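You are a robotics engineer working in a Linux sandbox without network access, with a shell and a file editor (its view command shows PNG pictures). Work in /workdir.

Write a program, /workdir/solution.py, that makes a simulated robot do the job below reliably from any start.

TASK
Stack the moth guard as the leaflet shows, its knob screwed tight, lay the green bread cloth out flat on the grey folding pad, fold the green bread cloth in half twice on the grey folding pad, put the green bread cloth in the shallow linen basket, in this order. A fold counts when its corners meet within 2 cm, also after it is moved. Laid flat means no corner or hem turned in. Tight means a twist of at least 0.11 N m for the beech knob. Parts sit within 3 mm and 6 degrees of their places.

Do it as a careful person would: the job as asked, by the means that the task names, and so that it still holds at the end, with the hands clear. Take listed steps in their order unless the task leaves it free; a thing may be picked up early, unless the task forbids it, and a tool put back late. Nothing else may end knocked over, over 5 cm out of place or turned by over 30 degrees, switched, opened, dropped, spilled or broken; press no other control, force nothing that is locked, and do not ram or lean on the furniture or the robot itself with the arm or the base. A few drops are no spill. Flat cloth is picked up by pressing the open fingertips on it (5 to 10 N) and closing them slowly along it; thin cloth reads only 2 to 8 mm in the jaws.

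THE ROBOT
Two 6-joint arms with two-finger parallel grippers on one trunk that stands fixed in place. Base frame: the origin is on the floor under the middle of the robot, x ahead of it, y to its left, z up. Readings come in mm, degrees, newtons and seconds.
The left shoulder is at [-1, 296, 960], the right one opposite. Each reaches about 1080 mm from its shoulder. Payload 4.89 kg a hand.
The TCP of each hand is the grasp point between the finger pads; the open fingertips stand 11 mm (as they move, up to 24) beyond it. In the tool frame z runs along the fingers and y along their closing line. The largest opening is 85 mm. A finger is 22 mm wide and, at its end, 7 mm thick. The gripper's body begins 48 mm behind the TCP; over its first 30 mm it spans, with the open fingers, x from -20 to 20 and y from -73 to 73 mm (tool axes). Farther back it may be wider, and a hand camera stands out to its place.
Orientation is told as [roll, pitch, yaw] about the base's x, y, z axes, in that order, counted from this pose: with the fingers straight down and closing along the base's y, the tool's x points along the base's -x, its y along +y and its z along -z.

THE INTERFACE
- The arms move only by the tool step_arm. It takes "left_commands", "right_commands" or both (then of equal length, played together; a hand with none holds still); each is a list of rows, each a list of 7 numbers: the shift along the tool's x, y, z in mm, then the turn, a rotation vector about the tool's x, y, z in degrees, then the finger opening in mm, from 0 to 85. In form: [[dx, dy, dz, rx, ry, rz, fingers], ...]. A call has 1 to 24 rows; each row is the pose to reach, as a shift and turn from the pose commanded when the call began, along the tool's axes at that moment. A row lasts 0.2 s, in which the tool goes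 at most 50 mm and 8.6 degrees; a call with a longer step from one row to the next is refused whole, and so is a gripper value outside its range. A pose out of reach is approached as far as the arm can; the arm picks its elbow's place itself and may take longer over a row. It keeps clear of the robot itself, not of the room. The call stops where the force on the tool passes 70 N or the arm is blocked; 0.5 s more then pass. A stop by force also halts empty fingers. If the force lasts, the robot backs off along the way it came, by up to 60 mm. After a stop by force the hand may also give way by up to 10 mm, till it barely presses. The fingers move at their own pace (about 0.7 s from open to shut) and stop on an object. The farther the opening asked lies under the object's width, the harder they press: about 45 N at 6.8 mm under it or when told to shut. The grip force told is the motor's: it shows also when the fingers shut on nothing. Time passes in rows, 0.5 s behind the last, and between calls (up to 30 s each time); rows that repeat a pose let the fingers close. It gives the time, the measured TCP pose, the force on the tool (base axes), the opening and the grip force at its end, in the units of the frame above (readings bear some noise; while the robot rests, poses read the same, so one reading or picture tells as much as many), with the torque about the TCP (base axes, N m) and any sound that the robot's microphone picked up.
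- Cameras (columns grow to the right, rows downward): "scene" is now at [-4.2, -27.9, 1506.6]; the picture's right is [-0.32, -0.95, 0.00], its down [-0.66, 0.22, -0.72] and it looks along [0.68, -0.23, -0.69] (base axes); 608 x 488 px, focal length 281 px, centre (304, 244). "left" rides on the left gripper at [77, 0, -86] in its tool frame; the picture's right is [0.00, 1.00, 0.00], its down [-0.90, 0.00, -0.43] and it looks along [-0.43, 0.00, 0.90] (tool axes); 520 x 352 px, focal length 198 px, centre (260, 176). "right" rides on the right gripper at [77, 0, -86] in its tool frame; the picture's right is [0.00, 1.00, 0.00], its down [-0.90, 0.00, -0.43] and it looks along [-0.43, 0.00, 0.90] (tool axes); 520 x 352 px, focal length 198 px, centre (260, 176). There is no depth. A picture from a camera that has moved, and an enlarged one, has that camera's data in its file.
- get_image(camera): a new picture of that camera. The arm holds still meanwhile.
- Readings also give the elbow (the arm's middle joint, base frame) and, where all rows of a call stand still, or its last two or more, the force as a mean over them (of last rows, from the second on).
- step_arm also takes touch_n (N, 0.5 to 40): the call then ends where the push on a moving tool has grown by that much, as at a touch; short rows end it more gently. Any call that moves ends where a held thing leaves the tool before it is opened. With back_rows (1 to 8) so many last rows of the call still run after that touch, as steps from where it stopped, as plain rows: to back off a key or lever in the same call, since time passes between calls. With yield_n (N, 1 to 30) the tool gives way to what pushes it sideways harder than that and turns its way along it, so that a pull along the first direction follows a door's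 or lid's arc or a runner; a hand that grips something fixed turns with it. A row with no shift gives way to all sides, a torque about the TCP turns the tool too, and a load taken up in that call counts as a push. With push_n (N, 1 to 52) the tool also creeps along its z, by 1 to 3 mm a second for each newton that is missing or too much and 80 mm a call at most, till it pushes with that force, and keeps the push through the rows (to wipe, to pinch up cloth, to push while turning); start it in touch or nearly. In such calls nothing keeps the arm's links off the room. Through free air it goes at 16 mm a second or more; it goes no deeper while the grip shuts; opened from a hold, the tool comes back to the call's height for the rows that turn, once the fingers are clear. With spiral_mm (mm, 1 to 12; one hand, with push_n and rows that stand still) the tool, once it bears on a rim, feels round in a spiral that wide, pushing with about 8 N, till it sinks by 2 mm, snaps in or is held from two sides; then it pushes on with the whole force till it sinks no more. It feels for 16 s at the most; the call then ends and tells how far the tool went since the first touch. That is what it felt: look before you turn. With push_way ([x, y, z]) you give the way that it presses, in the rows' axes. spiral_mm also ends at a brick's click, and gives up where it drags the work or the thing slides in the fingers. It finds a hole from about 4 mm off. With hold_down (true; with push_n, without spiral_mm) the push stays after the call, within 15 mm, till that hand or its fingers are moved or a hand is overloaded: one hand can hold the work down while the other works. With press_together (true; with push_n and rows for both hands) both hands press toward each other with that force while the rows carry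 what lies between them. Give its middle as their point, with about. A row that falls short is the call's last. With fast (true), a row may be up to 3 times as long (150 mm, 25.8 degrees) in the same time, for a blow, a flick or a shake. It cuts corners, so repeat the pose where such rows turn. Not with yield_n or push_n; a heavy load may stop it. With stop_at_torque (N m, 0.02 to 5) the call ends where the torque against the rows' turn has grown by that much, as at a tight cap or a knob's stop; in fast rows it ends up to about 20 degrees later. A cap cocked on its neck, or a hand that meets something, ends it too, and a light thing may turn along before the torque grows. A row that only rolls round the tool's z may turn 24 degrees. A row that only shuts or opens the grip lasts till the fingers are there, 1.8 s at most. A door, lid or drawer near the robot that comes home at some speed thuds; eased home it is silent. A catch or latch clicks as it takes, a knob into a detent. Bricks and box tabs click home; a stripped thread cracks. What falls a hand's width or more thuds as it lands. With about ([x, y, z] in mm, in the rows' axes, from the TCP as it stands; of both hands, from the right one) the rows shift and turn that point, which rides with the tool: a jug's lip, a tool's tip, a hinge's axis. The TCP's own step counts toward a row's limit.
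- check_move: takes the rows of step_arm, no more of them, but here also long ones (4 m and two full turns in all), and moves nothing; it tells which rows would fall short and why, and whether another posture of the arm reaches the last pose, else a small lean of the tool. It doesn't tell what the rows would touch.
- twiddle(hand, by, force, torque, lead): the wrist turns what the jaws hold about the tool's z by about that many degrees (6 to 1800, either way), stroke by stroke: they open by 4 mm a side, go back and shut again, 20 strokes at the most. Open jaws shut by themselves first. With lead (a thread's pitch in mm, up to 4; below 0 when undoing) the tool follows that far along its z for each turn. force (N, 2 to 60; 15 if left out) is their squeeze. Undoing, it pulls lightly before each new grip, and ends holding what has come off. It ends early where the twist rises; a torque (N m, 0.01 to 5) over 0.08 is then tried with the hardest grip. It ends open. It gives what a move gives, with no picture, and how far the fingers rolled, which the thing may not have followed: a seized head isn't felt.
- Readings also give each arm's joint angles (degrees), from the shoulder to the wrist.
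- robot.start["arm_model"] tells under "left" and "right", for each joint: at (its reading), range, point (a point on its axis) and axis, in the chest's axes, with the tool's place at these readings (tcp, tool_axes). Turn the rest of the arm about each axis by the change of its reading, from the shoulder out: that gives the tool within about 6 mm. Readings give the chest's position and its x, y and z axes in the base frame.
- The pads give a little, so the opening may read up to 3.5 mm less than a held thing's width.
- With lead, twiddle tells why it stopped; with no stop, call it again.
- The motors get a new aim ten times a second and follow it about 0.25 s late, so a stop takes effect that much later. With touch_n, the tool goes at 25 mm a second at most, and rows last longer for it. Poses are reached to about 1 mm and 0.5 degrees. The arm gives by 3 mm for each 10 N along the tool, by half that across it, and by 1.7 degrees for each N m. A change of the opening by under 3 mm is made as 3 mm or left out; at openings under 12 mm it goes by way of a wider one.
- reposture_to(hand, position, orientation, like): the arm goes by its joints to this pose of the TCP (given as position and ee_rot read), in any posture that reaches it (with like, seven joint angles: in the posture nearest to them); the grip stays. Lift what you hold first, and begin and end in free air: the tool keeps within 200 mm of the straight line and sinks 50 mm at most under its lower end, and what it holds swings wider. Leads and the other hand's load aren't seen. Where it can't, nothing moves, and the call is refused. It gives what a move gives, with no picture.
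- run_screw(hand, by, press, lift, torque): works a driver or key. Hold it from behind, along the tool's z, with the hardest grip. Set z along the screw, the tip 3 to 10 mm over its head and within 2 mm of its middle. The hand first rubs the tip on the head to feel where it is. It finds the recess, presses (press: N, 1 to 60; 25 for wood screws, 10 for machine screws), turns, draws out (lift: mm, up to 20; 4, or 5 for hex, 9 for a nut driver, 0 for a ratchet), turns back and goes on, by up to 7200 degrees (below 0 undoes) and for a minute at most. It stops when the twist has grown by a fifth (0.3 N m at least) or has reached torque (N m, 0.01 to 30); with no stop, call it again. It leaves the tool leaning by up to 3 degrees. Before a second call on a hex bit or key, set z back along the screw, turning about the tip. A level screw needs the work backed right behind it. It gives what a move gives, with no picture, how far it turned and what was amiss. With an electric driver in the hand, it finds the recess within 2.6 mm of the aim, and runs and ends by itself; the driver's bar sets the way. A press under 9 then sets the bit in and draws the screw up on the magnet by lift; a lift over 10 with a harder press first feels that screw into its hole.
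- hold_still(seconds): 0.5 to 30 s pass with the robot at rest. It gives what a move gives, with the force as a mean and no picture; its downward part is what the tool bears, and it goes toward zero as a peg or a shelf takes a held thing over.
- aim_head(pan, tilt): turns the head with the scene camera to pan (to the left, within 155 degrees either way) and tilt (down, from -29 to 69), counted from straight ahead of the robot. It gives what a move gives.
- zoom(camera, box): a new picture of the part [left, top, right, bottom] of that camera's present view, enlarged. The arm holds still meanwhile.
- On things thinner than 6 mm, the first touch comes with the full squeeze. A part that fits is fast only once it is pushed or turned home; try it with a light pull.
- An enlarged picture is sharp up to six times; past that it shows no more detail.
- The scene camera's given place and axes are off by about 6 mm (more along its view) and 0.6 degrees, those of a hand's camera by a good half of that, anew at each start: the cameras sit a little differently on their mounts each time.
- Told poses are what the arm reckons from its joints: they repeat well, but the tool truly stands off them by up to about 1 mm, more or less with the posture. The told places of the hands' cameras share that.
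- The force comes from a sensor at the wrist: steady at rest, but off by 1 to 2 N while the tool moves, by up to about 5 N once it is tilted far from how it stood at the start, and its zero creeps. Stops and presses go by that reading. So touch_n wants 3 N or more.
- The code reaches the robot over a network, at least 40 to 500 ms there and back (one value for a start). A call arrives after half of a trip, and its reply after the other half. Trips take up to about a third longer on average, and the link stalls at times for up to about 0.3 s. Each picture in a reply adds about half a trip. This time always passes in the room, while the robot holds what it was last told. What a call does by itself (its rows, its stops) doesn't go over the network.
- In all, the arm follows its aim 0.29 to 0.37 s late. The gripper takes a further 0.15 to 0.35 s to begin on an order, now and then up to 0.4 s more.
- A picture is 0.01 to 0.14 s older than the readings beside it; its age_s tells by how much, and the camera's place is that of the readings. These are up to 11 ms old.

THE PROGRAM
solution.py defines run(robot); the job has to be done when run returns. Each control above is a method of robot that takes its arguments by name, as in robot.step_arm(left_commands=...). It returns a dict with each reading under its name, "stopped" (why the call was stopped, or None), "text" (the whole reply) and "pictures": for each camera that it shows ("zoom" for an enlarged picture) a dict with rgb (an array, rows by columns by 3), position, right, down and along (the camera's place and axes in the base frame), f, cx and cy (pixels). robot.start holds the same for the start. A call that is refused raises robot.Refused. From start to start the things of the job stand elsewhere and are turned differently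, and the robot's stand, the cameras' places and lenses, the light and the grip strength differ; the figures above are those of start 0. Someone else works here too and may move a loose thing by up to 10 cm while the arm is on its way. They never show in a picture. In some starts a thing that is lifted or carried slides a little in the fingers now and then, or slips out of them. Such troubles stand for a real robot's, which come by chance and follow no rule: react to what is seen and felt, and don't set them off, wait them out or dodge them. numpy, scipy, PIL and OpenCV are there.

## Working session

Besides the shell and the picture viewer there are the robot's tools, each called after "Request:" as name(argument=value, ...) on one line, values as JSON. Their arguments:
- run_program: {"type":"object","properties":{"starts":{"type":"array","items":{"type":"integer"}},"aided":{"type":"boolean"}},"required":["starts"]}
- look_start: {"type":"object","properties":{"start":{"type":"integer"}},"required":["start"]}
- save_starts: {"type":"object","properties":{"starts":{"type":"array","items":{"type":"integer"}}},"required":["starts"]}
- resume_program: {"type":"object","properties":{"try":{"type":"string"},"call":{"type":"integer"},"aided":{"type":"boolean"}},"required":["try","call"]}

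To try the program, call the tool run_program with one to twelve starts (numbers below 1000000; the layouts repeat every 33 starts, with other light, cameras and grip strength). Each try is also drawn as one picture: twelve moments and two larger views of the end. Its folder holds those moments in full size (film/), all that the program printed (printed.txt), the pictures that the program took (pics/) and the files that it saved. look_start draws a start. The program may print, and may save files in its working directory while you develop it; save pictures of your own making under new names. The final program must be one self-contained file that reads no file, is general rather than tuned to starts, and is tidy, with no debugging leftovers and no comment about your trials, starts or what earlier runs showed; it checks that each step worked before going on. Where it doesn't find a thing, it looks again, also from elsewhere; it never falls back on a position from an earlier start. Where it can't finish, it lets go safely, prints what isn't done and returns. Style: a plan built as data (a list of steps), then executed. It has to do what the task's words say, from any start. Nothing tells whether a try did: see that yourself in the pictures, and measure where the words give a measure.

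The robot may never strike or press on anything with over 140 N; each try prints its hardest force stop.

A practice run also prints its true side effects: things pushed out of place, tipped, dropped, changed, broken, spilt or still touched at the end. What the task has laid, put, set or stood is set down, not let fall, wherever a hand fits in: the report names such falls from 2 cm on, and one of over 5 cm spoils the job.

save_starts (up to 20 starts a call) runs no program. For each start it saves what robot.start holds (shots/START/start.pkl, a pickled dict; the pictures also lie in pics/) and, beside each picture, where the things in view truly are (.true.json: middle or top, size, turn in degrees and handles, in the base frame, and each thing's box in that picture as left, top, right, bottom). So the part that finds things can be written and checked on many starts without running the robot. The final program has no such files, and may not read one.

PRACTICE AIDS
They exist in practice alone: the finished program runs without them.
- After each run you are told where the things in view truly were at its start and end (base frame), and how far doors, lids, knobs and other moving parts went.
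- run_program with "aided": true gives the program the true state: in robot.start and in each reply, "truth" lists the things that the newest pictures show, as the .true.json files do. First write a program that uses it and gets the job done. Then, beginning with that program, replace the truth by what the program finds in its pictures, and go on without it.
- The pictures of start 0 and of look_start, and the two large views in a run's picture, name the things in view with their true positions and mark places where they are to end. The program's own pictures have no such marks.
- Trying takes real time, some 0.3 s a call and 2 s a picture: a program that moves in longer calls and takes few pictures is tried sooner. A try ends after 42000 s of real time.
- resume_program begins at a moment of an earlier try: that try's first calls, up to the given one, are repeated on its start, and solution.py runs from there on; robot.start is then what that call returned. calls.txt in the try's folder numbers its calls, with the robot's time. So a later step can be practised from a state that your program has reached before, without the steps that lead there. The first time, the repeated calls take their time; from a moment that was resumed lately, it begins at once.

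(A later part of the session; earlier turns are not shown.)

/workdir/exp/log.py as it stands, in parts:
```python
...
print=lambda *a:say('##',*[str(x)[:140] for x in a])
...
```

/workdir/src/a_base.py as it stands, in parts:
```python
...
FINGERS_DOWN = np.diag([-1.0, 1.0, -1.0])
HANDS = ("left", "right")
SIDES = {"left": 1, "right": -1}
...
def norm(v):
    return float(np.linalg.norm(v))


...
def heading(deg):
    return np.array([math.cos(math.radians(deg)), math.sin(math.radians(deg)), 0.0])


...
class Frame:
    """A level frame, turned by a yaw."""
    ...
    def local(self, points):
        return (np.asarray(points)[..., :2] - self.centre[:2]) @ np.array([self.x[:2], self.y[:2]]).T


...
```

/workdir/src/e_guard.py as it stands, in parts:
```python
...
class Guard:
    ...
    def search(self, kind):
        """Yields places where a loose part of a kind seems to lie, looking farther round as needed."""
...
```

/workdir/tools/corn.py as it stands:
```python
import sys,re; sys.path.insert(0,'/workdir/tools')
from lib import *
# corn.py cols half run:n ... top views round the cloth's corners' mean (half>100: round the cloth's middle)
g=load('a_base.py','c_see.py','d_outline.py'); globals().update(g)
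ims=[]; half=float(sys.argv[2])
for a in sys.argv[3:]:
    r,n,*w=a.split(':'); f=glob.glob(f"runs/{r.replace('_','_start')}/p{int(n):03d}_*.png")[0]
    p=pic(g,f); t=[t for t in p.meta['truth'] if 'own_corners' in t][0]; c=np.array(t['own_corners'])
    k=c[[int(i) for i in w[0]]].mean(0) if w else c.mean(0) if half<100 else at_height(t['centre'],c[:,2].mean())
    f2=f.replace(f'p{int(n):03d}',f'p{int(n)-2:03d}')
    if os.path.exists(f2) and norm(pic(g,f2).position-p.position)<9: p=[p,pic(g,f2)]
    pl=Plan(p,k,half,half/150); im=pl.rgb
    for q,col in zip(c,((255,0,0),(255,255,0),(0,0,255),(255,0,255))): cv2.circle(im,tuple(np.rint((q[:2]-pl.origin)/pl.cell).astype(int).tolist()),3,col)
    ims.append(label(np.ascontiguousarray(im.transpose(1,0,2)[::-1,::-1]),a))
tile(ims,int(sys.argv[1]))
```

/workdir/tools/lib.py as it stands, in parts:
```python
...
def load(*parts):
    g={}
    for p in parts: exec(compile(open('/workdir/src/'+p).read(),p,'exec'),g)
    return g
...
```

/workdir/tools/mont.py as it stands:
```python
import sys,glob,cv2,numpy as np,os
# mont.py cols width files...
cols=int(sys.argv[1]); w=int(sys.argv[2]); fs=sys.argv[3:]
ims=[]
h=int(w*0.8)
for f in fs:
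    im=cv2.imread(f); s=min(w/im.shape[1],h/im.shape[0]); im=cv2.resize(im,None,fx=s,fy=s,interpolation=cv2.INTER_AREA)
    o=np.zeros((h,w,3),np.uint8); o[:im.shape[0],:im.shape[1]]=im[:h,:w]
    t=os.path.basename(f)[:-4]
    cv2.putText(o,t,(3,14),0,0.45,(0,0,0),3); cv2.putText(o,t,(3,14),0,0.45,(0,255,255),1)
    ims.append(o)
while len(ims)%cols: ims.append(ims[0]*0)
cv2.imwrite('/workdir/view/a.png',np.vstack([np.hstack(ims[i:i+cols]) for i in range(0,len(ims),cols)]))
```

```bash
cd /workdir; cat tools/trace.py; python3 tools/trace.py 041_693:580-637 | cut -c1-150
```

```text
import sys,re; sys.path.insert(0,'tools')
from lib import *
g=load('a_base.py'); globals().update(g)
# trace.py run:lo-hi ... corners and hand tips in the edge frame
for a in sys.argv[1:]:
    r,w=a.split(':'); d='runs/'+r.replace('_','_start'); ns=[n for x in w.split(',') for n in range(int(x.split('-')[0]),int(x.split('-')[-1])+1)]
    l=open(d+'/state.txt').readlines()[-1]; m=re.search(r"'edge':_fr\(np.array\((\[.*?\])\),([-\d.e]+)",l); E=Frame(np.array(eval(m[1])),float(m[2])); print(a,re.search(r"'lean':(\{.*?\})",l)[1])
    f=lambda p:','.join(f'{v:.0f}' for v in (*E.local(p),p[2]-E.centre[2]))
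    for l in open(d+'/calls.jsonl'):
        r=json.loads(l)
        if r['n'] in ns:
            t=[t for t in r.get('truth') or [] if 'own_corners' in t]; o=[]
            for h in HANDS:
                ax=Rotation.from_euler('xyz',r[h+'_ee_rot'],degrees=True).as_matrix()@FINGERS_DOWN if h+'_ee_rot' in r else None
                if ax is not None: o.append(f"{h[0].upper()} {f(np.array(r[h+'_position'])+24*ax[:,2])} w{r[h+'_grip_width']:.1f}")
            print(r['n'],*o,'|',*([f(np.array(c)) for c in t[0]['own_corners']] if t else []))
041_693:580-637 {'left':48,'right':39}
580 L -194,837,306 w85.0 R 43,75,-11 w85.8 | 340,-39,1 -14,-18,-2 -13,-20,-0 340,-38,6
581 L -194,837,307 w85.0 R 42,76,27 w85.0 | 340,-38,1 -17,-15,-7 -18,-18,-5 340,-38,6
582 L -35,258,130 w70.0 R 21,40,86 w70.3 | 340,-38,1 -17,-15,-7 -18,-18,-5 340,-38,6
583 L 26,139,-9 w70.0 R 29,4,-17 w70.3 | 340,-38,1 -17,-15,-7 -18,-18,-5 340,-38,6
584 L -3,148,4 w2.4 R -0,-4,7 w2.8 | 335,-40,1 -16,-11,25 -17,-14,27 334,-40,6
585 L 9,148,51 w2.4 R 9,-6,43 w2.4 | 335,-40,1 -6,-13,62 -7,-15,64 334,-40,6
586 L 9,151,51 w2.4 R 10,-8,46 w2.4 | 335,-40,1 -6,-15,64 -7,-17,67 334,-40,6
587 L -39,150,256 w2.4 R -39,-7,255 w2.4 | -31,-25,-85 -54,-14,272 -55,-16,275 -10,-31,-76
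588 L 224,151,201 w2.4 R 224,-7,200 w2.4 | 42,-22,5 209,-14,217 209,-17,220 55,-35,1
589 L 114,151,71 w2.4 R 114,-7,71 w2.4 | 43,-21,5 99,-14,89 98,-17,91 56,-35,1
590 | 43,-21,5 99,-14,89 98,-17,91 56,-35,1
591 | 43,-21,5 99,-14,89 98,-17,91 56,-35,1
592 L 82,140,58 w2.4 R 83,-18,58 w2.4 | 43,-21,5 68,-25,75 67,-27,78 55,-35,1
593 | 43,-21,5 68,-25,75 67,-27,78 55,-35,1
594 | 43,-21,5 68,-25,75 67,-27,78 55,-35,1
595 L 68,140,13 w2.4 R 69,-18,13 w2.4 | 41,-20,4 53,-25,31 53,-28,33 54,-35,1
596 L 12,140,73 w30.4 R 14,-19,71 w30.4 | 41,-22,3 43,-31,4 42,-31,6 54,-36,1
597 L -195,837,309 w84.7 R 14,-18,71 w30.4 | 41,-22,3 43,-31,4 42,-31,6 54,-36,1
598 L -195,836,309 w84.7 R 203,3,333 w85.0 | 41,-22,3 43,-31,4 42,-31,6 54,-36,1
599 | 41,-22,3 43,-31,4 42,-31,6 54,-36,1
600 L -195,836,309 w84.7 R 238,3,362 w85.0 | 41,-22,3 43,-31,4 42,-31,6 54,-36,1
601 | 41,-22,3 43,-31,4 42,-31,6 54,-36,1
602 L -195,837,309 w84.7 R 245,-401,332 w85.0 | 41,-22,3 43,-31,4 42,-31,6 54,-36,1
603 | 41,-22,3 43,-31,4 42,-31,6 54,-36,1
604 L -195,836,309 w84.7 R 202,2,333 w85.0 | 41,-22,3 43,-31,4 42,-31,6 54,-36,1
605 | 41,-22,3 43,-31,4 42,-31,6 54,-36,1
606 L -195,836,309 w84.7 R 238,2,361 w85.0 | 41,-22,3 43,-31,4 42,-31,6 54,-36,1
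607 | 41,-22,3 43,-31,4 42,-31,6 54,-36,1
608 L -195,837,309 w84.7 R 129,65,11 w85.0 | 41,-22,3 43,-31,4 42,-31,6 54,-36,1
609 L -195,836,309 w84.7 R 130,65,-9 w85.0 | 41,-22,3 43,-31,4 42,-31,6 54,-36,1
610 L -195,836,309 w84.7 R 157,25,-10 w85.0 | 259,-44,3 266,-40,4 267,-40,6 269,-29,1
611 L -195,836,309 w84.7 R 130,1,-9 w85.8 | 215,90,3 212,99,4 213,100,6 202,104,1
612 L -195,836,309 w84.7 R 130,2,29 w85.0 | 215,90,3 213,99,4 213,100,6 202,104,1
613 L -195,836,309 w84.7 R 203,4,332 w85.0 | 215,90,3 213,99,4 213,100,6 202,104,1
614 | 215,90,3 213,99,4 213,100,6 202,104,1
615 L -195,836,309 w84.7 R 239,5,360 w85.0 | 215,90,3 213,99,4 213,100,6 202,104,1
616 | 215,90,3 213,99,4 213,100,6 202,104,1
617 L -195,837,309 w84.7 R 94,1,9 w85.0 | 215,90,3 213,99,4 213,100,6 202,104,1
618 | 215,90,3 213,99,4 213,100,6 202,104,1
619 L -195,837,309 w84.7 R 93,1,-9 w85.0 | 215,90,3 212,99,4 213,100,6 202,104,1
620 L -195,837,309 w84.7 R 26,0,-9 w85.0 | 154,80,3 152,89,4 153,90,6 142,95,1
621 L -195,837,309 w84.7 R 24,-0,29 w85.0 | 153,80,3 152,89,4 152,90,6 142,94,1
622 L -195,836,309 w84.7 R 28,9,-16 w70.3 | 153,80,3 152,89,5 152,90,6 142,94,1
623 L -195,837,309 w84.7 R -1,-0,5 w6.3 | 146,79,3 144,87,6 142,88,8 135,94,1
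624 L -195,836,309 w84.7 R 96,-45,257 w3.8 | 96,15,99 97,22,104 96,24,111 56,-15,98
625 L -195,836,309 w84.7 R 177,-363,298 w3.8 | 168,-304,139 167,-297,145 166,-295,152 134,-337,139
626 | 170,-303,139 169,-297,144 168,-294,151 140,-320,139
627 L -195,836,309 w84.7 R 365,-339,236 w3.8 | 354,-284,77 353,-277,82 352,-275,89 325,-306,77
628 L -195,836,309 w84.7 R 365,-339,170 w3.8 | 357,-280,12 357,-273,17 356,-270,24 327,-302,11
629 L -195,836,309 w84.7 R 298,-349,168 w3.8 | 326,-269,21 329,-262,27 327,-258,35 321,-260,33
630 L -195,836,309 w84.7 R 251,-356,150 w3.8 | 319,-266,46 315,-257,47 308,-253,48 306,-259,43
631 L -195,836,309 w84.7 R 215,-362,110 w3.5 | 267,-278,6 263,-270,7 257,-267,7 222,-291,6
632 L -195,836,309 w84.7 R 200,-365,65 w3.5 | 269,-277,6 273,-267,7 273,-260,8 222,-290,6
633 L -195,836,309 w84.7 R 150,-373,60 w3.5 | 252,-279,6 255,-269,8 252,-263,9 208,-288,6
634 L -195,837,309 w84.7 R 142,-375,19 w3.8 | 245,-278,6 253,-270,7 250,-265,8 205,-290,6
635 L -195,836,309 w84.7 R 111,-379,83 w17.8 | 247,-278,6 254,-268,7 252,-263,8 206,-290,6
636 L -195,836,309 w84.7 R 168,-315,291 w85.0 | 247,-278,6 254,-268,7 252,-263,8 206,-290,6
637 | 247,-278,6 254,-268,7 252,-263,8 206,-290,6
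```

```bash
cd /workdir && python3 tools/trace.py 041_713:452,456,459,461,467,468,494-507 041_705:409-421 | sed 's/L -[12][0-9][0-9],[0-9]*,[0-9]* w8[45].. //' | cut -c1-150
```

```text
041_713:452,456,459,461,467,468,494-507 {'left':48,'right':32}
452 R 46,71,-11 w85.1 | 341,-35,1 345,-31,3 -10,-20,2 -16,-18,-3
456 L -3,151,5 w2.9 R 0,-8,5 w2.9 | 329,-40,1 330,-35,3 -16,-13,32 -19,-10,33
459 L -39,154,261 w2.5 R -40,-11,261 w2.9 | -58,-33,-70 -54,-28,-67 -56,-16,288 -58,-13,289
461 L 110,154,72 w2.5 R 110,-11,73 w2.9 | 57,-32,6 63,-38,1 94,-17,100 91,-13,101
467 L 79,138,13 w2.5 R 81,-27,13 w2.9 | 59,-34,4 65,-39,1 64,-32,40 63,-29,41
468 L 23,138,73 w29.6 R 26,-27,70 w29.6 | 61,-36,2 67,-41,1 46,-42,5 43,-39,1
494 R 30,9,-21 w70.5 | 146,81,2 140,87,1 160,86,5 164,84,1
495 R 0,0,6 w6.5 | 138,82,3 133,87,1 146,86,6 153,83,1
496 R 102,-69,253 w3.6 | 97,-10,99 74,-11,101 111,-1,101 100,-6,93
497 R 179,-410,296 w3.6 | 179,-350,143 156,-348,145 194,-343,145 182,-345,137
498 | 181,-349,143 159,-347,145 195,-342,145 184,-345,137
499 R 362,-436,235 w3.6 | 365,-375,82 344,-370,85 379,-367,84 369,-370,76
500 R 363,-437,170 w3.6 | 365,-380,16 342,-374,18 377,-371,18 369,-374,10
501 R 296,-428,167 w3.6 | 350,-359,27 345,-348,36 354,-357,26 354,-357,19
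502 R 247,-421,147 w3.6 | 349,-356,41 338,-346,43 355,-351,42 358,-353,37
503 R 211,-416,108 w3.6 | 290,-343,5 241,-352,5 306,-340,7 308,-343,5
504 R 196,-414,63 w3.6 | 297,-346,5 242,-352,5 316,-346,6 315,-348,5
505 R 145,-408,59 w3.6 | 274,-343,5 227,-348,5 289,-340,8 290,-342,5
506 R 137,-407,18 w3.6 | 271,-342,5 223,-345,5 286,-340,7 289,-342,5
507 R 106,-403,82 w17.7 | 274,-343,5 224,-345,5 289,-341,8 291,-343,5
041_705:409-421 {'left':48,'right':48}
409 L -86,703,307 w85.2 R -1,0,5 w6.5 | 155,82,4 150,84,5 151,88,0 153,87,2
410 L -86,703,307 w85.2 R 93,-46,255 w4.7 | 87,26,91 89,27,99 72,28,95 74,26,92
411 L -86,703,307 w85.2 R 146,-368,296 w4.7 | 148,-297,132 148,-297,140 129,-296,136 131,-297,133
412 | 148,-297,132 148,-298,139 132,-295,136 133,-296,133
413 L -85,703,307 w85.2 R 362,-382,233 w4.7 | 348,-318,68 349,-318,76 327,-321,72 329,-323,70
414 L -86,703,307 w85.2 R 361,-383,168 w4.7 | 366,-311,4 365,-312,11 348,-310,7 349,-311,4
415 L -85,703,307 w85.2 R 294,-378,166 w4.7 | 331,-304,7 331,-303,14 326,-297,11 327,-298,8
416 L -86,703,307 w85.2 R 245,-376,146 w4.7 | 343,-302,18 341,-301,25 337,-296,20 339,-298,18
417 L -85,703,307 w85.2 R 210,-373,108 w4.7 | 346,-297,44 341,-296,48 338,-292,39 342,-293,39
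418 L -86,703,307 w85.2 R 194,-373,64 w4.7 | 315,-292,20 312,-293,21 312,-287,6 315,-289,14
419 L -86,703,307 w85.2 R 143,-369,59 w4.7 | 284,-296,9 280,-296,11 277,-289,5 282,-292,6
420 L -86,703,307 w85.2 R 97,-366,16 w4.7 | 253,-293,9 249,-293,11 246,-286,5 251,-289,6
421 L -85,703,307 w85.2 R 66,-364,84 w17.7 | 253,-293,9 249,-293,11 246,-286,5 251,-289,6
```

```bash
cd /workdir && cat > tools/foldstat.py <<'E'
import sys,re; sys.path.insert(0,'tools')
from lib import *
g=load('a_base.py'); globals().update(g)
# per fold: lean, overhang in jaws, top minus bottom (x,y) per side
np.set_printoptions(linewidth=200)
f=lambda v:','.join(f'{x:.0f}' for x in np.atleast_1d(v))
out={1:[],2:[]}
for d in sorted(sum((glob.glob(f'runs/{a}_*') for a in sys.argv[1:]),[])):
    l=open(d+'/state.txt').readlines()[-1]; m=re.search(r"'edge':_fr\(np.array\((\[.*?\])\),([-\d.e]+)",l)
    if not m: continue
    E=Frame(np.array(eval(m[1])),float(m[2])); lean=eval(re.search(r"'lean':(\{.*?\})",l)[1])
    R={r['n']:r for r in map(json.loads,open(d+'/calls.jsonl'))}
    def C(n):
        c=np.array([t for t in R[n]['truth'] if 'own_corners' in t][0]['own_corners']); return np.c_[E.local(c),c[:,2]-E.centre[2]]
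    def H(n,h):
        ax=Rotation.from_euler('xyz',R[n][h+'_ee_rot'],degrees=True).as_matrix()@FINGERS_DOWN; p=np.array(R[n][h+'_position'])+24*ax[:,2]; return np.r_[E.local(p),p[2]-E.centre[2]]
    n0=None
    for l in open(d+'/log.txt'):
        if '.clamp' in l: n0=int(l.split('|')[1]) if ',' in l else None
        if 'FOLD' in l and n0 and 15<int(l.split('|')[1])-n0<20:
            n=int(l.split('|')[1]); k=int(l.split('FOLD')[1].split()[0])//2; a,b,c,e=C(n0-2),C(n0+2),C(n-6),C(n)
            top=np.argsort(a[:,0])[:2]; bot=np.argsort(a[:,0])[2:]; s=f'{d[-3:]}:{n} '
            ov=lambda i,h:norm((b[i]-H(n0+2,h))[[0,2]])
            if k==1:
                top=top[np.argsort(-a[top,1])]; bot=bot[np.argsort(-a[bot,1])]
                for i,j,h in zip(top,bot,HANDS): s+=f'| {h[0]} l{lean[h]} o{-a[i,0]:.0f}>{ov(i,h):.0f} in{abs(b[i,1]-H(n0+2,h)[1]):.0f} hb{H(n-6,h)[0]-c[j,0]:.0f} ht{H(n-6,h)[0]-e[i,0]:.0f} E {f((e[i]-e[j])[:2])} '
            else:
                top=top[np.argsort(e[top,2])]; bot=bot[np.argsort(a[bot,2])]; h='right'
                s+=f'l{lean[h]} o{f(-a[top,0])}>{f([ov(i,h) for i in top])} trail {f((a[bot[1]]-a[bot[0]])[:2])}>{f((e[bot[1]]-e[bot[0]])[:2])} top {f((e[top[1]]-e[top[0]])[:2])} hb{f(H(n-6,h)[0]-c[bot,0])} ht{H(n-6,h)[0]-e[top,0].mean():.0f} E {f((e[top].mean(0)-e[bot].mean(0))[:2])} max {np.linalg.norm(e[:,None]-e,axis=-1).max():.0f}'
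            out[k].append(s); n0=None
for k in out: print('\n'.join(out[k])); print()
E
python3 tools/foldstat.py 040 041
```

```text
660:363 | l l48 o14>19 in9 hb20 ht26 E -5,-11 | r l36 o14>18 in10 hb26 ht18 E 7,-4 
662:402 | l l48 o11>20 in8 hb22 ht23 E -1,-3 | r l32 o15>20 in10 hb26 ht23 E 1,-3 
664:405 | l l48 o14>18 in10 hb16 ht26 E -8,-3 | r l45 o12>17 in8 hb23 ht15 E 8,-5 
665:673 | l l48 o16>21 in14 hb24 ht27 E -1,-2 | r l48 o11>18 in4 hb25 ht21 E 4,3 
671:438 | l l48 o14>18 in7 hb17 ht25 E -7,-10 | r l48 o11>16 in12 hb23 ht18 E 5,-6 
672:355 | l l48 o16>20 in9 hb25 ht27 E -3,-6 | r l48 o13>18 in8 hb24 ht18 E 6,-2 
673:807 | l l32 o13>20 in9 hb24 ht26 E -3,-5 | r l48 o14>19 in8 hb24 ht23 E 1,-1 
677:470 | l l48 o15>19 in10 hb20 ht24 E -3,-4 | r l39 o15>18 in8 hb26 ht20 E 6,-1 
677:631 | l l48 o13>17 in14 hb27 ht25 E 2,-6 | r l39 o13>22 in9 hb23 ht27 E -4,-1 
677:803 | l l48 o16>21 in10 hb26 ht32 E 0,-4 | r l39 o14>19 in9 hb26 ht21 E 6,-8 
677:909 | l l48 o16>20 in10 hb18 ht23 E -4,-9 | r l39 o13>19 in9 hb26 ht21 E 5,-5 
684:420 | l l48 o17>20 in10 hb24 ht27 E -3,-5 | r l48 o10>11 in7 hb23 ht13 E 10,0 
684:761 | l l48 o10>16 in8 hb25 ht21 E 5,-3 | r l48 o12>16 in9 hb23 ht18 E 5,-4 
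691:379 | l l48 o13>18 in7 hb19 ht21 E -1,-4 | r l48 o12>19 in11 hb25 ht19 E 6,-5 
693:564 | l l48 o14>18 in10 hb19 ht22 E -2,1 | r l39 o14>21 in8 hb23 ht24 E -1,-1 
695:761 | l l48 o12>17 in12 hb39 ht45 E -6,-6 | r l36 o15>19 in8 hb22 ht18 E 4,-6 
697:439 | l l48 o13>15 in14 hb15 ht18 E -2,-1 | r l48 o15>17 in7 hb28 ht17 E 11,-1 
700:502 | l l48 o16>20 in10 hb19 ht21 E -1,0 | r l48 o14>17 in7 hb25 ht18 E 7,-1 
702:467 | l l48 o16>20 in9 hb33 ht18 E 15,-2 | r l45 o12>20 in12 hb21 ht20 E 1,-5 
705:350 | l l48 o15>19 in10 hb18 ht21 E -2,-3 | r l48 o14>17 in12 hb24 ht17 E 7,-5 
706:377 | l l48 o12>15 in16 hb37 ht46 E -9,-2 | r l48 o11>21 in5 hb24 ht22 E -0,-1 
710:513 | l l48 o15>18 in11 hb26 ht30 E -4,-6 | r l42 o14>18 in8 hb26 ht17 E 10,-7 
713:436 | l l48 o17>20 in8 hb22 ht22 E -1,-7 | r l32 o14>19 in7 hb26 ht21 E 5,-5 
713:626 | l l48 o17>19 in6 hb19 ht22 E -3,-6 | r l32 o15>20 in12 hb24 ht24 E 2,-6 
717:382 | l l48 o16>15 in13 hb15 ht24 E -7,-7 | r l48 o11>18 in9 hb28 ht19 E 12,-9 
718:377 | l l48 o14>16 in13 hb21 ht21 E 2,-5 | r l48 o13>15 in9 hb25 ht18 E 7,-4 
723:543 | l l48 o15>18 in10 hb16 ht23 E -5,-2 | r l48 o15>20 in8 hb26 ht20 E 6,-1 

660:400 l36 o17,8>23,18 trail 3,7>1,2 top 8,-4 hb23,23 ht24 E -1,5 max 10
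662:439 l32 o17,14>23,25 trail 2,2>7,-8 top 3,2 hb26,19 ht29 E -7,5 max 15
664:442 l45 o17,13>21,18 trail 4,10>3,-0 top 5,-6 hb24,21 ht22 E 1,2 max 8
665:710 l48 o19,23>26,29 trail -2,6>19,-12 top -2,-2 hb26,7 ht29 E -13,7 max 28
671:475 l48 o16,7>19,12 trail 6,6>1,-2 top 7,-5 hb23,22 ht22 E 0,5 max 10
672:392 l48 o17,13>22,20 trail 3,6>3,1 top 6,-4 hb24,21 ht24 E -1,4 max 9
677:668 l39 o14,18>25,25 trail 1,0>9,-14 top 1,0 hb28,19 ht29 E -6,-1 max 17
677:946 l39 o18,14>24,23 trail 5,6>-1,-1 top 5,-6 hb22,22 ht27 E -6,8 max 14
684:457 l48 o10,12>17,19 trail -1,10>14,-14 top -2,-2 hb36,22 ht20 E 9,-2 max 22
684:798 l48 o15,14>21,20 trail 3,7>8,-10 top 4,3 hb26,18 ht22 E 0,-0 max 14
691:416 l48 o17,14>23,20 trail 4,6>1,-0 top 4,-0 hb26,25 ht23 E 2,6 max 9
693:601 l39 o17,18>23,26 trail 0,0>13,-14 top -1,-0 hb28,16 ht27 E -5,-2 max 19
697:476 l48 o12,17>21,24 trail 1,12>5,-0 top 2,-2 hb28,22 ht27 E -2,6 max 10
700:539 l48 o8,17>24,27 trail 0,10>12,-8 top -1,2 hb28,16 ht27 E -5,3 max 16
702:522 l45 o20,17>24,27 trail 0,-1>11,-10 top 6,4 hb25,13 ht25 E -6,-1 max 20
705:387 l48 o18,15>22,21 trail 4,7>2,-0 top 3,-2 hb27,25 ht27 E -1,5 max 8
706:414 l48 o16,12>24,23 trail 1,-0>8,-7 top -3,8 hb25,17 ht26 E -4,0 max 13
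710:550 l42 o15,9>22,17 trail 7,11>2,2 top 8,-12 hb26,24 ht23 E 2,5 max 16
713:473 l32 o18,13>34,32 trail 4,4>7,-5 top 3,-4 hb22,16 ht36 E -19,-2 max 25
713:663 l32 o17,12>25,22 trail 5,4>1,-2 top 6,-4 hb25,23 ht29 E -6,6 max 15
717:419 l48 o10,17>15,21 trail -11,-7>-3,-7 top -8,6 hb23,26 ht20 E 4,-5 max 14
718:414 l48 o19,14>25,20 trail 4,7>6,-0 top 7,2 hb25,22 ht28 E -2,7 max 12
```

```bash
cd /workdir && python3 tools/trace.py 041_695:749,752,755,756,757 041_702:455,458,461,462,463 041_717:370,373,376,377 | cut -c1-150; python3 - <<'E'
import re
s=open('/workdir/tools/foldstat.py').read()
s=s.replace("out[k].append(s); n0=None","L=a[bot,0].mean()-a[top,0].mean()-3; z=C(n0+5); out[k].append((z[bot,0].min()-(275-.655*L) if k==2 else z[bot[1],0]-(275-.655*L), H(n-6,'right')[0]-(e[top,0].mean() if k==2 else e[top[1],0]),lean['right'])); n0=None").replace("for k in out: print('\\n'.join(out[k])); print()","for k in out: print(' '.join(f(v) for v in sorted(out[k])))")
open('/tmp/fs.py','w').write(s)
E
python3 /tmp/fs.py 040 041
```

```text
041_695:749,752,755,756,757 {'left':48,'right':36}
749 L 110,155,73 w1.6 R 109,-185,72 w2.0 | 53,-198,2 54,162,10 98,168,84 98,-194,88
752 L 92,144,58 w1.6 R 87,-197,57 w2.0 | 50,-202,2 54,157,10 79,157,68 77,-206,72
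755 L 79,141,13 w1.6 R 72,-199,10 w2.0 | 50,-203,2 40,153,6 66,155,24 61,-208,26
756 L 23,142,71 w29.6 R 17,-200,67 w30.0 | 50,-203,2 40,154,2 34,149,2 54,-208,2
757 L -198,834,306 w85.2 R 17,-200,67 w30.0 | 50,-203,2 40,154,2 34,149,2 54,-208,2
041_702:455,458,461,462,463 {'left':48,'right':45}
455 L 109,156,71 w1.7 R 109,-185,71 w1.7 | 94,165,85 30,167,5 25,-197,1 95,-197,85
458 L 70,151,56 w1.7 R 61,-191,58 w1.7 | 55,159,70 30,167,5 24,-197,1 46,-203,71
461 L 56,151,10 w1.7 R 46,-190,10 w1.7 | 41,160,23 22,163,5 25,-197,1 32,-202,24
462 L -1,151,68 w29.5 R -10,-191,69 w29.5 | 38,161,12 22,163,5 25,-197,1 26,-202,2
463 L -184,846,303 w85.2 R -10,-191,69 w29.5 | 38,161,12 22,163,5 25,-197,1 26,-202,2
041_717:370,373,376,377 {'left':48,'right':48}
370 L 109,155,70 w2.1 R 110,-185,71 w2.1 | 20,154,5 96,168,80 97,-194,83 47,-197,20
373 L 56,140,56 w2.1 R 71,-201,56 w2.1 | 20,154,5 44,152,66 58,-209,69 43,-200,18
376 L 43,138,10 w2.1 R 63,-201,9 w2.1 | 28,156,4 31,150,18 50,-210,22 35,-200,14
377 L -14,138,69 w29.9 R 6,-201,70 w29.9 | 26,156,4 19,148,4 44,-214,3 31,-205,14
-26,18,48 -24,15,45 -19,18,48 -17,17,48 -16,17,48 -15,20,45 -15,18,36 -14,17,42 -14,19,48 -14,23,48 -9,21,39 -9,24,32 -8,20,48 -6,21,39 -3,21,48 -2,24,39 -1,21,32 1,19,48 2,13,48 3,23,32 5,18,48 7,18,48 9,27,39 11,20,39 13,18,48 13,18,36 14,22,48
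-9,20,48 -0,27,39 1,22,48 1,27,48 1,29,48 3,24,36 4,28,48 4,27,48 5,24,48 5,20,48 5,29,32 6,27,39 7,22,45 7,23,42 7,29,39 7,27,48 9,29,32 10,26,48 10,25,45 10,22,48 13,23,48 15,36,32
```

```bash
cd /workdir && python3 tools/trace.py 040_660:421-423,427-434 040_684:478-480,484-491 041_710:571-575,590-591 | sed 's/L -[0-9]*,[0-9]*,[0-9]* w8[45].. //' | cut -c1-150; rm -f view/a.png; python3 tools/corn.py 3 210 041_695:761 041_695:773 041_710:565 041_723:543 041_723:555 041_700:575
```

```text
040_660:421-423,427-434 {'left':48,'right':36}
421 R 30,9,-18 w70.4 | 158,80,4 151,86,5 154,88,1 155,90,2
422 R -0,1,4 w10.4 | 152,82,4 141,86,5 147,88,1 148,90,2
423 R 96,-43,257 w9.6 | 74,-10,86 54,3,111 58,-31,92 65,-27,87
427 R 365,-330,171 w9.6 | 350,-290,1 327,-283,24 335,-300,5 343,-298,1
428 R 299,-341,168 w9.6 | 333,-265,14 324,-265,33 330,-305,16 331,-287,13
429 R 250,-349,148 w9.6 | 335,-266,24 312,-270,46 337,-305,27 336,-287,25
430 R 215,-355,108 w9.6 | 337,-269,39 306,-273,38 336,-310,44 338,-291,41
431 R 200,-357,63 w9.6 | 299,-247,10 273,-265,6 299,-295,6 302,-270,6
432 R 149,-366,59 w9.6 | 264,-247,13 242,-265,6 270,-302,6 271,-273,6
433 R 140,-367,17 w9.6 | 264,-248,15 240,-265,6 269,-302,6 270,-273,6
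434 R 109,-372,83 w17.6 | 263,-247,14 240,-265,6 270,-303,6 271,-274,6
040_684:478-480,484-491 {'left':48,'right':48}
478 R 26,9,-12 w70.3 | 147,89,11 145,86,4 163,78,2 150,92,1
479 R -1,0,3 w10.3 | 140,87,10 139,85,4 158,76,2 145,92,1
480 R 97,-44,256 w9.9 | 84,25,114 79,2,111 91,-1,86 62,-15,94
484 R 377,-341,170 w9.9 | 360,-281,26 363,-299,22 376,-299,1 351,-318,5
485 R 311,-353,168 w9.9 | 331,-271,33 332,-290,26 347,-297,5 329,-300,20
486 R 260,-361,148 w9.9 | 326,-262,46 329,-277,39 352,-282,24 331,-289,33
487 R 225,-367,108 w9.9 | 293,-261,39 301,-269,42 326,-267,54 310,-277,47
488 R 210,-369,63 w9.9 | 301,-271,15 307,-281,15 316,-290,38 316,-289,17
489 R 159,-377,59 w9.9 | 258,-274,9 265,-284,6 292,-290,8 277,-292,6
490 R 146,-379,17 w9.9 | 258,-271,8 263,-282,6 289,-291,8 274,-292,6
491 R 115,-384,82 w17.9 | 245,-275,10 250,-283,6 275,-293,9 261,-293,6
041_710:571-575,590-591 {'left':48,'right':42}
571 R 28,9,-15 w70.8 | 149,91,10 158,79,6 158,90,2 156,88,0
572 R -1,-0,3 w8.1 | 143,89,10 152,77,6 152,89,2 150,87,0
573 R -19,1,37 w60.0 | 143,89,10 152,77,6 152,89,2 150,87,0
574 R 66,0,9 w84.9 | 143,89,10 152,77,6 152,89,2 150,87,0
575 R 67,0,-9 w85.1 | 143,89,10 152,77,6 152,89,2 150,87,0
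590 R 28,9,-14 w69.9 | 148,91,10 157,79,6 158,90,2 156,88,0
591 R -2,0,3 w8.1 | 143,89,10 152,78,6 152,89,2 151,87,2
```

View /workdir/view/a.png

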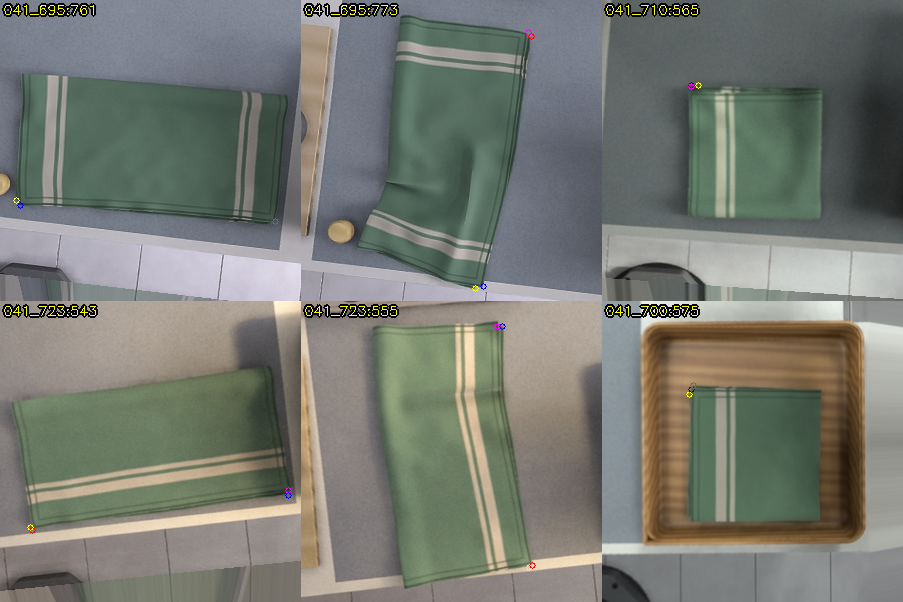

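```bash
cd /workdir && rm -f view/a.png; python3 tools/corn.py 5 235 041_693:327 041_693:360 041_693:367 041_695:560 041_695:697 041_700:386 041_700:418 041_700:465 041_700:792 041_700:824 041_702:329 041_710:353 041_710:442 041_710:475 041_713:332; python3 -c "
import cv2;i=cv2.imread('view/a.png');cv2.imwrite('view/a.png',cv2.resize(i,None,fx=.9,fy=.9,interpolation=cv2.INTER_AREA))"
```

```text
(no output)
```

View /workdir/view/a.png

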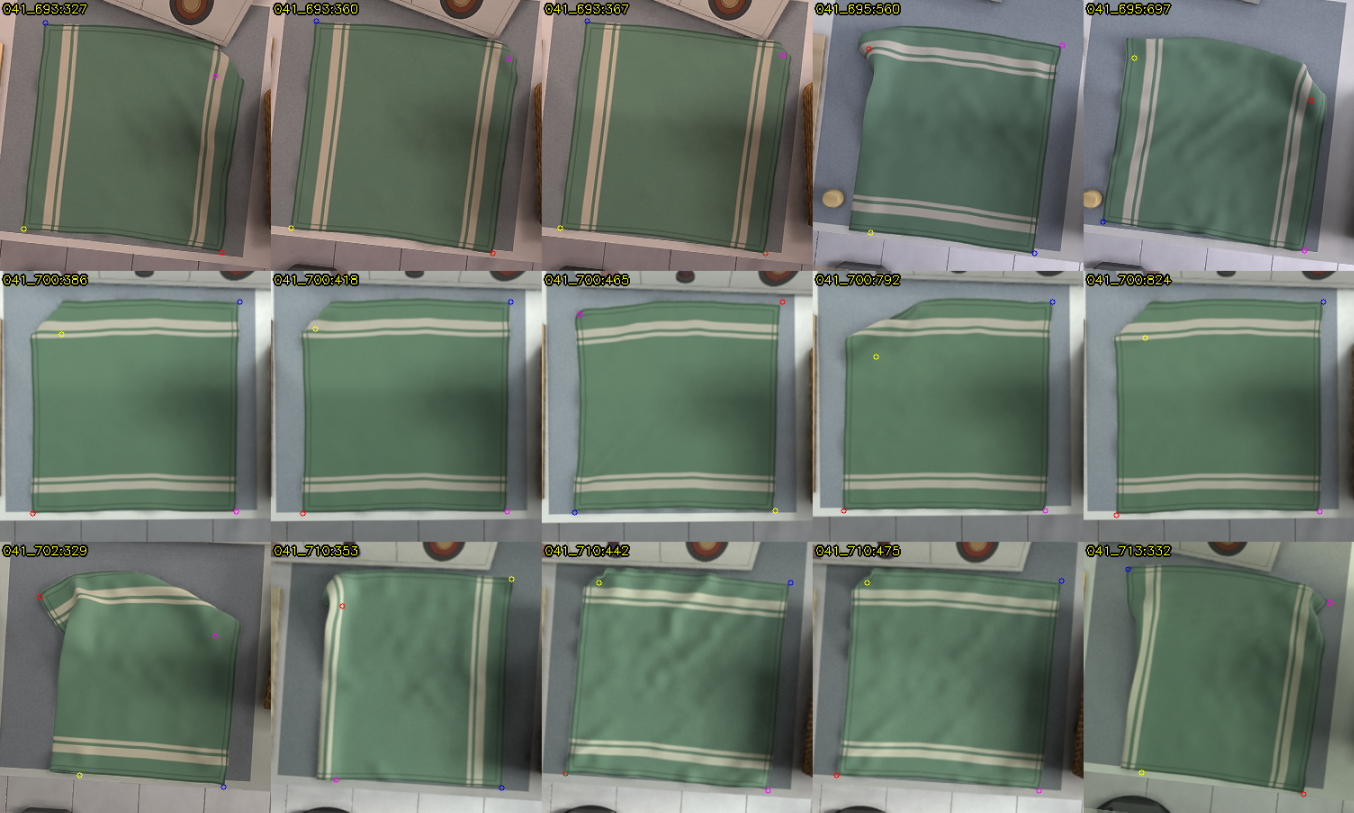

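```bash
cd /workdir && cat > tools/hang.py <<'E'
import sys,re; sys.path.insert(0,'tools')
from lib import *
g=load('a_base.py'); globals().update(g)
# hanging far corners rel. to their hands before each lay (x, inward, z), and how far they are short after it
f=lambda v:','.join(f'{x:.0f}' for x in np.atleast_1d(v))
for d in sorted(sum((glob.glob(f'runs/{a}_*') for a in sys.argv[1:]),[])):
    l=open(d+'/state.txt').readlines()[-1]; m=re.search(r"'edge':_fr\(np.array\((\[.*?\])\),([-\d.e]+)",l)
    if not m: continue
    E=Frame(np.array(eval(m[1])),float(m[2]))
    R={r['n']:r for r in map(json.loads,open(d+'/calls.jsonl'))}
    def C(n):
        c=np.array([t for t in R[n]['truth'] if 'own_corners' in t][0]['own_corners']); return np.c_[E.local(c),c[:,2]-E.centre[2]]
    def H(n,h):
        ax=Rotation.from_euler('xyz',R[n][h+'_ee_rot'],degrees=True).as_matrix()@FINGERS_DOWN; p=np.array(R[n][h+'_position'])+24*ax[:,2]; return np.r_[E.local(p),p[2]-E.centre[2]]
    hem=''; o=[]
    for l in open(d+'/log.txt'):
        if 'hem True' in l: hem='H'
        if ' cover ' in l:
            n=int(l.split('|')[1])
            if float(l.split()[-1])>.3 and n+3 in R:
                c=C(n); low=np.argsort(c[:,2])[:2]; low=low[np.argsort(-c[low,1])]; e=C(n+2); mid=(H(n-1,'left')+H(n-1,'right'))/2
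                o.append(f'{n}{hem} '+' '.join(f((c[i]-mid-[0,178*SIDES[h],0])*[1,-SIDES[h],1])+'>'+f([268-e[i,0],178-SIDES[h]*(e[i,1]-mid[1])]) for i,h in zip(low,HANDS)))
            hem=''
    print(d[-3:],' | '.join(o))
E
python3 tools/hang.py 040 041
```

```text
660 313 53,2,-242>16,15 -5,13,-293>56,-21 | 678 -1,14,-279>26,-7 -1,34,-326>14,8 | 711H -4,15,-327>35,14 3,-5,-341>14,2 | 758 -24,49,-274>40,31 -22,27,-292>91,-36 | 791H -6,13,-331>37,-1 -21,4,-343>31,-2
662 344 16,82,-288>48,75 2,-8,-257>98,-37
664 322 -9,5,-284>25,4 7,2,-307>36,-11 | 355H -10,12,-340>5,8 11,-8,-339>14,-12
665 536 -11,7,-324>58,24 -10,22,-312>25,31 | 624 45,13,-281>9,24 24,-16,-292>37,-30
671 389 -23,-35,-267>42,-29 46,41,-324>13,19
672 306 115,100,-252>21,-1 -4,18,-310>31,-5
673 303 104,49,-254>18,-8 1,36,-314>69,16 | 335H -4,0,-347>-3,-3 -15,10,-330>-4,-5 | 442 -0,40,-258>53,83 3,11,-291>76,-46 | 518 10,-8,-210>82,31 6,58,-326>16,29 | 603 -28,-3,-235>74,21 -4,37,-305>32,-9 | 635H 12,9,-338>5,4 -2,-1,-349>-5,-2 | 672H 5,7,-337>4,6 -5,0,-351>-3,-4 | 719 -18,-46,-275>117,-56 -22,48,-314>34,68 | 751H -2,-3,-347>-4,-3 23,12,-334>9,4
677 387 10,-20,-306>46,-4 7,21,-332>12,1 | 420H -0,1,-346>-1,7 18,2,-343>13,-14 | 526 5,1,-309>33,3 18,15,-310>34,-4 | 581 56,-18,-286>10,-6 2,41,-329>13,3 | 753 16,-29,-265>36,-29 19,47,-329>12,23 | 859 34,-11,-256>36,7 11,12,-295>47,-12
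684 371 53,47,-291>26,57 9,-37,-272>75,-57 | 582 7,16,-261>34,-4 36,21,-325>12,1 | 621H -11,22,-333>13,31 2,-12,-342>15,-20 | 712 123,64,-249>32,-20 18,32,-310>29,18
685 404 32,26,-290>17,26 13,8,-315>12,-15 | 451 -9,30,-294>23,38 -0,12,-327>15,-27 | 483H -10,21,-331>19,16 3,-5,-348>-6,-2 | 530 -13,34,-307>25,37 11,44,-330>22,25 | 590 15,42,-284>58,31 -13,-15,-284>31,-22 | 637 -6,30,-311>56,25 -25,23,-274>65,4 | 722 -10,-3,-270>42,10 10,17,-332>14,-11 | 769 29,-15,-250>53,7 22,41,-317>30,7
690 276 -31,10,-310>48,9 18,44,-350>-8,20 | 316H 1,7,-346>-3,-5 13,9,-351>-8,3 | 371 60,-20,-294>10,-3 -3,38,-341>-4,7 | 625 5,-15,-262>22,-6 36,27,-329>10,-2 | 736 -39,-14,-292>115,16 2,54,-342>10,22 | 783 105,131,-212>52,28 48,29,-286>47,-19 | 815H -32,24,-328>37,33 17,-2,-336>-3,-2 | 867 6,23,-284>66,45 2,-5,-291>52,-45
691 330 -15,6,-298>9,7 6,12,-311>31,-15
693 308 34,26,-324>-9,38 -37,22,-311>89,28 | 341H 20,5,-345>1,-5 -22,20,-343>20,23 | 432 90,88,-241>41,103 9,21,-293>50,-6 | 514 -2,-38,-263>52,-41 5,57,-327>10,33
695 533 -26,34,-308>32,12 -10,39,-329>9,21 | 678 -18,-19,-268>54,12 22,30,-295>136,16 | 711H -28,11,-341>6,9 1,-9,-341>16,-12 | 840 -38,7,-311>66,1 -2,26,-326>9,15 | 962 4,-8,-299>35,-13 11,33,-328>10,16
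697 382 44,-12,-286>19,-0 18,23,-325>12,-3
700 367 -9,-9,-266>71,40 20,38,-329>8,4 | 399H -15,9,-342>49,4 -2,-1,-350>-3,10 | 446 26,-5,-236>44,2 39,17,-309>14,-2 | 765 -0,-16,-248>88,15 -8,36,-322>13,6 | 805H -26,24,-334>38,46 3,-5,-344>13,-15 | 852 4,18,-221>28,-31 16,64,-320>18,32
702 310 -33,35,-295>34,21 -12,29,-314>122,18 | 418 23,35,-296>19,45 8,-31,-273>73,-50
705 293 120,10,-247>29,-24 12,52,-327>14,17
706 313 14,3,-281>40,4 -2,29,-310>31,-5
710 326 -47,57,-298>46,41 3,46,-331>14,25 | 423 41,43,-250>38,64 12,-16,-272>56,-46 | 456H 28,36,-328>29,33 14,-8,-343>13,-15
713 305 -18,13,-305>8,-4 -18,26,-305>43,7 | 387 18,11,-274>20,42 -2,-10,-275>76,-45 | 570 -10,13,-276>7,23 6,-2,-312>36,-30
717 333 12,19,-328>6,8 -30,2,-302>63,5
718 320 34,34,-318>-6,53 -18,-3,-293>76,31
723 479 61,23,-283>30,20 4,-5,-295>51,-22 | 785 -17,25,-292>60,66 -6,40,-334>15,-4
```

```bash
cd /workdir && rm -f view/a.png; python3 tools/mont.py 4 330 $(for a in 700:367 700:399 700:446 700:765 705:293 710:326 710:423 702:310; do ls runs/041_start${a%:*}/p${a#*:}_*.png; done); python3 tools/trace.py 041_700:346-367 | cut -c1-140 | grep " L "
```

```text
346 L 116,197,326 w85.0 R 127,39,656 w2.7 | 91,71,227 146,-2,407 125,35,646 81,108,397
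348 L -22,92,330 w85.0 R 126,39,656 w2.7 | 92,70,227 147,-2,407 124,35,646 81,108,397
350 L 30,162,330 w85.0 R 126,39,656 w2.7 | 92,69,227 147,-2,407 125,35,646 80,107,397
352 L 101,57,237 w2.0 R 126,39,656 w2.7 | 92,70,226 146,-4,407 125,35,646 82,108,397
353 L -1,88,317 w2.0 R 214,-226,317 w2.3 | -14,97,330 95,-74,96 216,-233,308 105,-107,83
354 L -40,144,316 w2.0 R 252,-283,317 w2.7 | -53,153,328 119,-62,142 254,-289,308 112,-94,128
355 L 69,213,8 w2.0 R 310,-139,6 w2.3 | 56,222,21 87,-81,1 313,-150,0 75,-118,6
356 L 69,213,8 w2.0 R 310,-140,106 w56.9 | 56,222,21 87,-81,1 312,-194,1 75,-118,6
357 L 69,212,8 w2.0 R 201,-3,332 w85.0 | 56,221,21 87,-81,1 312,-194,1 75,-118,6
359 L 69,212,8 w2.0 R 238,-3,361 w85.0 | 56,221,21 87,-81,1 312,-194,1 75,-118,6
361 L 69,212,8 w2.0 R 93,-100,21 w38.2 | 56,221,21 87,-81,1 312,-194,1 75,-118,6
362 L 69,212,8 w2.0 R 92,-100,1 w38.2 | 56,221,21 88,-81,1 312,-194,1 75,-118,3
363 L 69,213,8 w2.0 R 94,-100,2 w2.7 | 56,222,21 83,-77,1 318,-197,1 94,-115,2
364 L 69,212,8 w2.0 R 91,-100,8 w2.7 | 56,221,21 82,-79,1 318,-197,1 91,-116,8
365 L 155,132,406 w2.0 R 153,-156,404 w2.7 | 137,134,414 154,152,137 164,-151,74 153,-173,405
366 L 155,145,405 w2.0 R 153,-169,404 w2.7 | 137,147,414 160,188,137 164,-151,74 153,-186,404
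```

View /workdir/view/a.png

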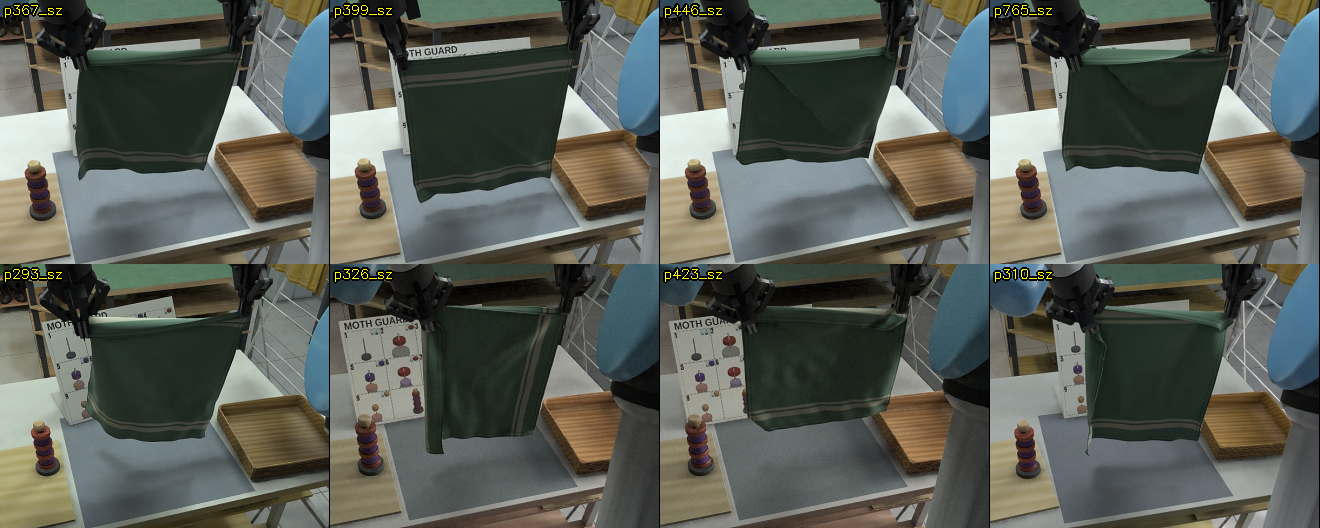

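```bash
cd /workdir && python3 - <<'E'
s=open('/workdir/tools/hang.py').read()
i=s.index("    hem=''")
s=s[:i]+'''    o=[]
    for l in open(d+'/log.txt'):
        if ' str ' in l and float(l.split(' str ')[1].split()[0])>450:
            n=int(l.split('|')[1])
            if n+3 not in R: continue
            c=C(n); low=np.argsort(c[:,2])[:2]; mid=(H(n,'left')+H(n,'right'))/2; e=C(n+1); m2=(H(n+1,'left')+H(n+1,'right'))/2; t=heading(215); u=heading(305)
            low=low[np.argsort(-(c[low]@t))]
            o.append(' '.join(f([(c[i]-mid)@t,(c[i]-mid)@u,mid[2]-c[i,2]])+'>'+f([(e[i]-m2)@t,e[i,2]]) for i in low))
    if d[5:8]=='041': print(d[-3:],' | '.join(o[:4]))
'''
open('/tmp/h2.py','w').write(s)
E
python3 /tmp/h2.py 041
```

```text
693 41,2,197>221,5 -16,18,224>164,1 | 39,-40,175>196,1 -25,11,203>201,1 | 32,-8,140>167,29 -25,9,216>168,1 | 10,13,206>188,8 -18,-18,178>145,1
695 -1,-34,178>174,2 -20,20,187>153,2 | -13,-13,177>154,6 -16,5,216>150,4 | 37,4,142>168,4 6,-2,227>200,2 | 48,2,114>176,6 5,-3,219>172,6
697 5,6,205>168,3 -6,18,171>164,0 | 17,-53,68>107,2 -3,-9,184>168,19
700 5,2,216>165,13 -24,4,147>29,1 | 9,23,188>183,6 -15,1,174>151,1 | -12,20,198>189,5 -32,-0,148>105,1 | 4,17,186>166,7 -1,-14,178>159,1
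702 31,-12,153>184,1 2,5,221>159,1 | -7,14,187>172,10 -15,6,224>141,1
705 13,-20,174>175,2 -24,7,230>202,0
706 -8,-35,189>172,0 -12,6,209>153,0
710 37,-4,116>181,2 3,-1,216>173,2 | 19,-19,191>187,0 -1,6,198>161,0 | -14,-0,208>151,4 -33,10,140>97,6
713 29,-18,178>221,1 -13,11,211>147,1 | -12,2,218>142,2 -14,7,164>146,1
717 40,-0,140>176,3 12,3,233>196,4
718 6,1,140>157,3 -3,22,206>145,1
723 48,-26,157>149,15 -13,-7,227>166,0 | 64,4,137>171,14 3,6,231>186,0 | -5,-4,172>169,13 -16,-0,214>152,0 | -7,-4,220>170,0 -9,-55,37>77,1
```

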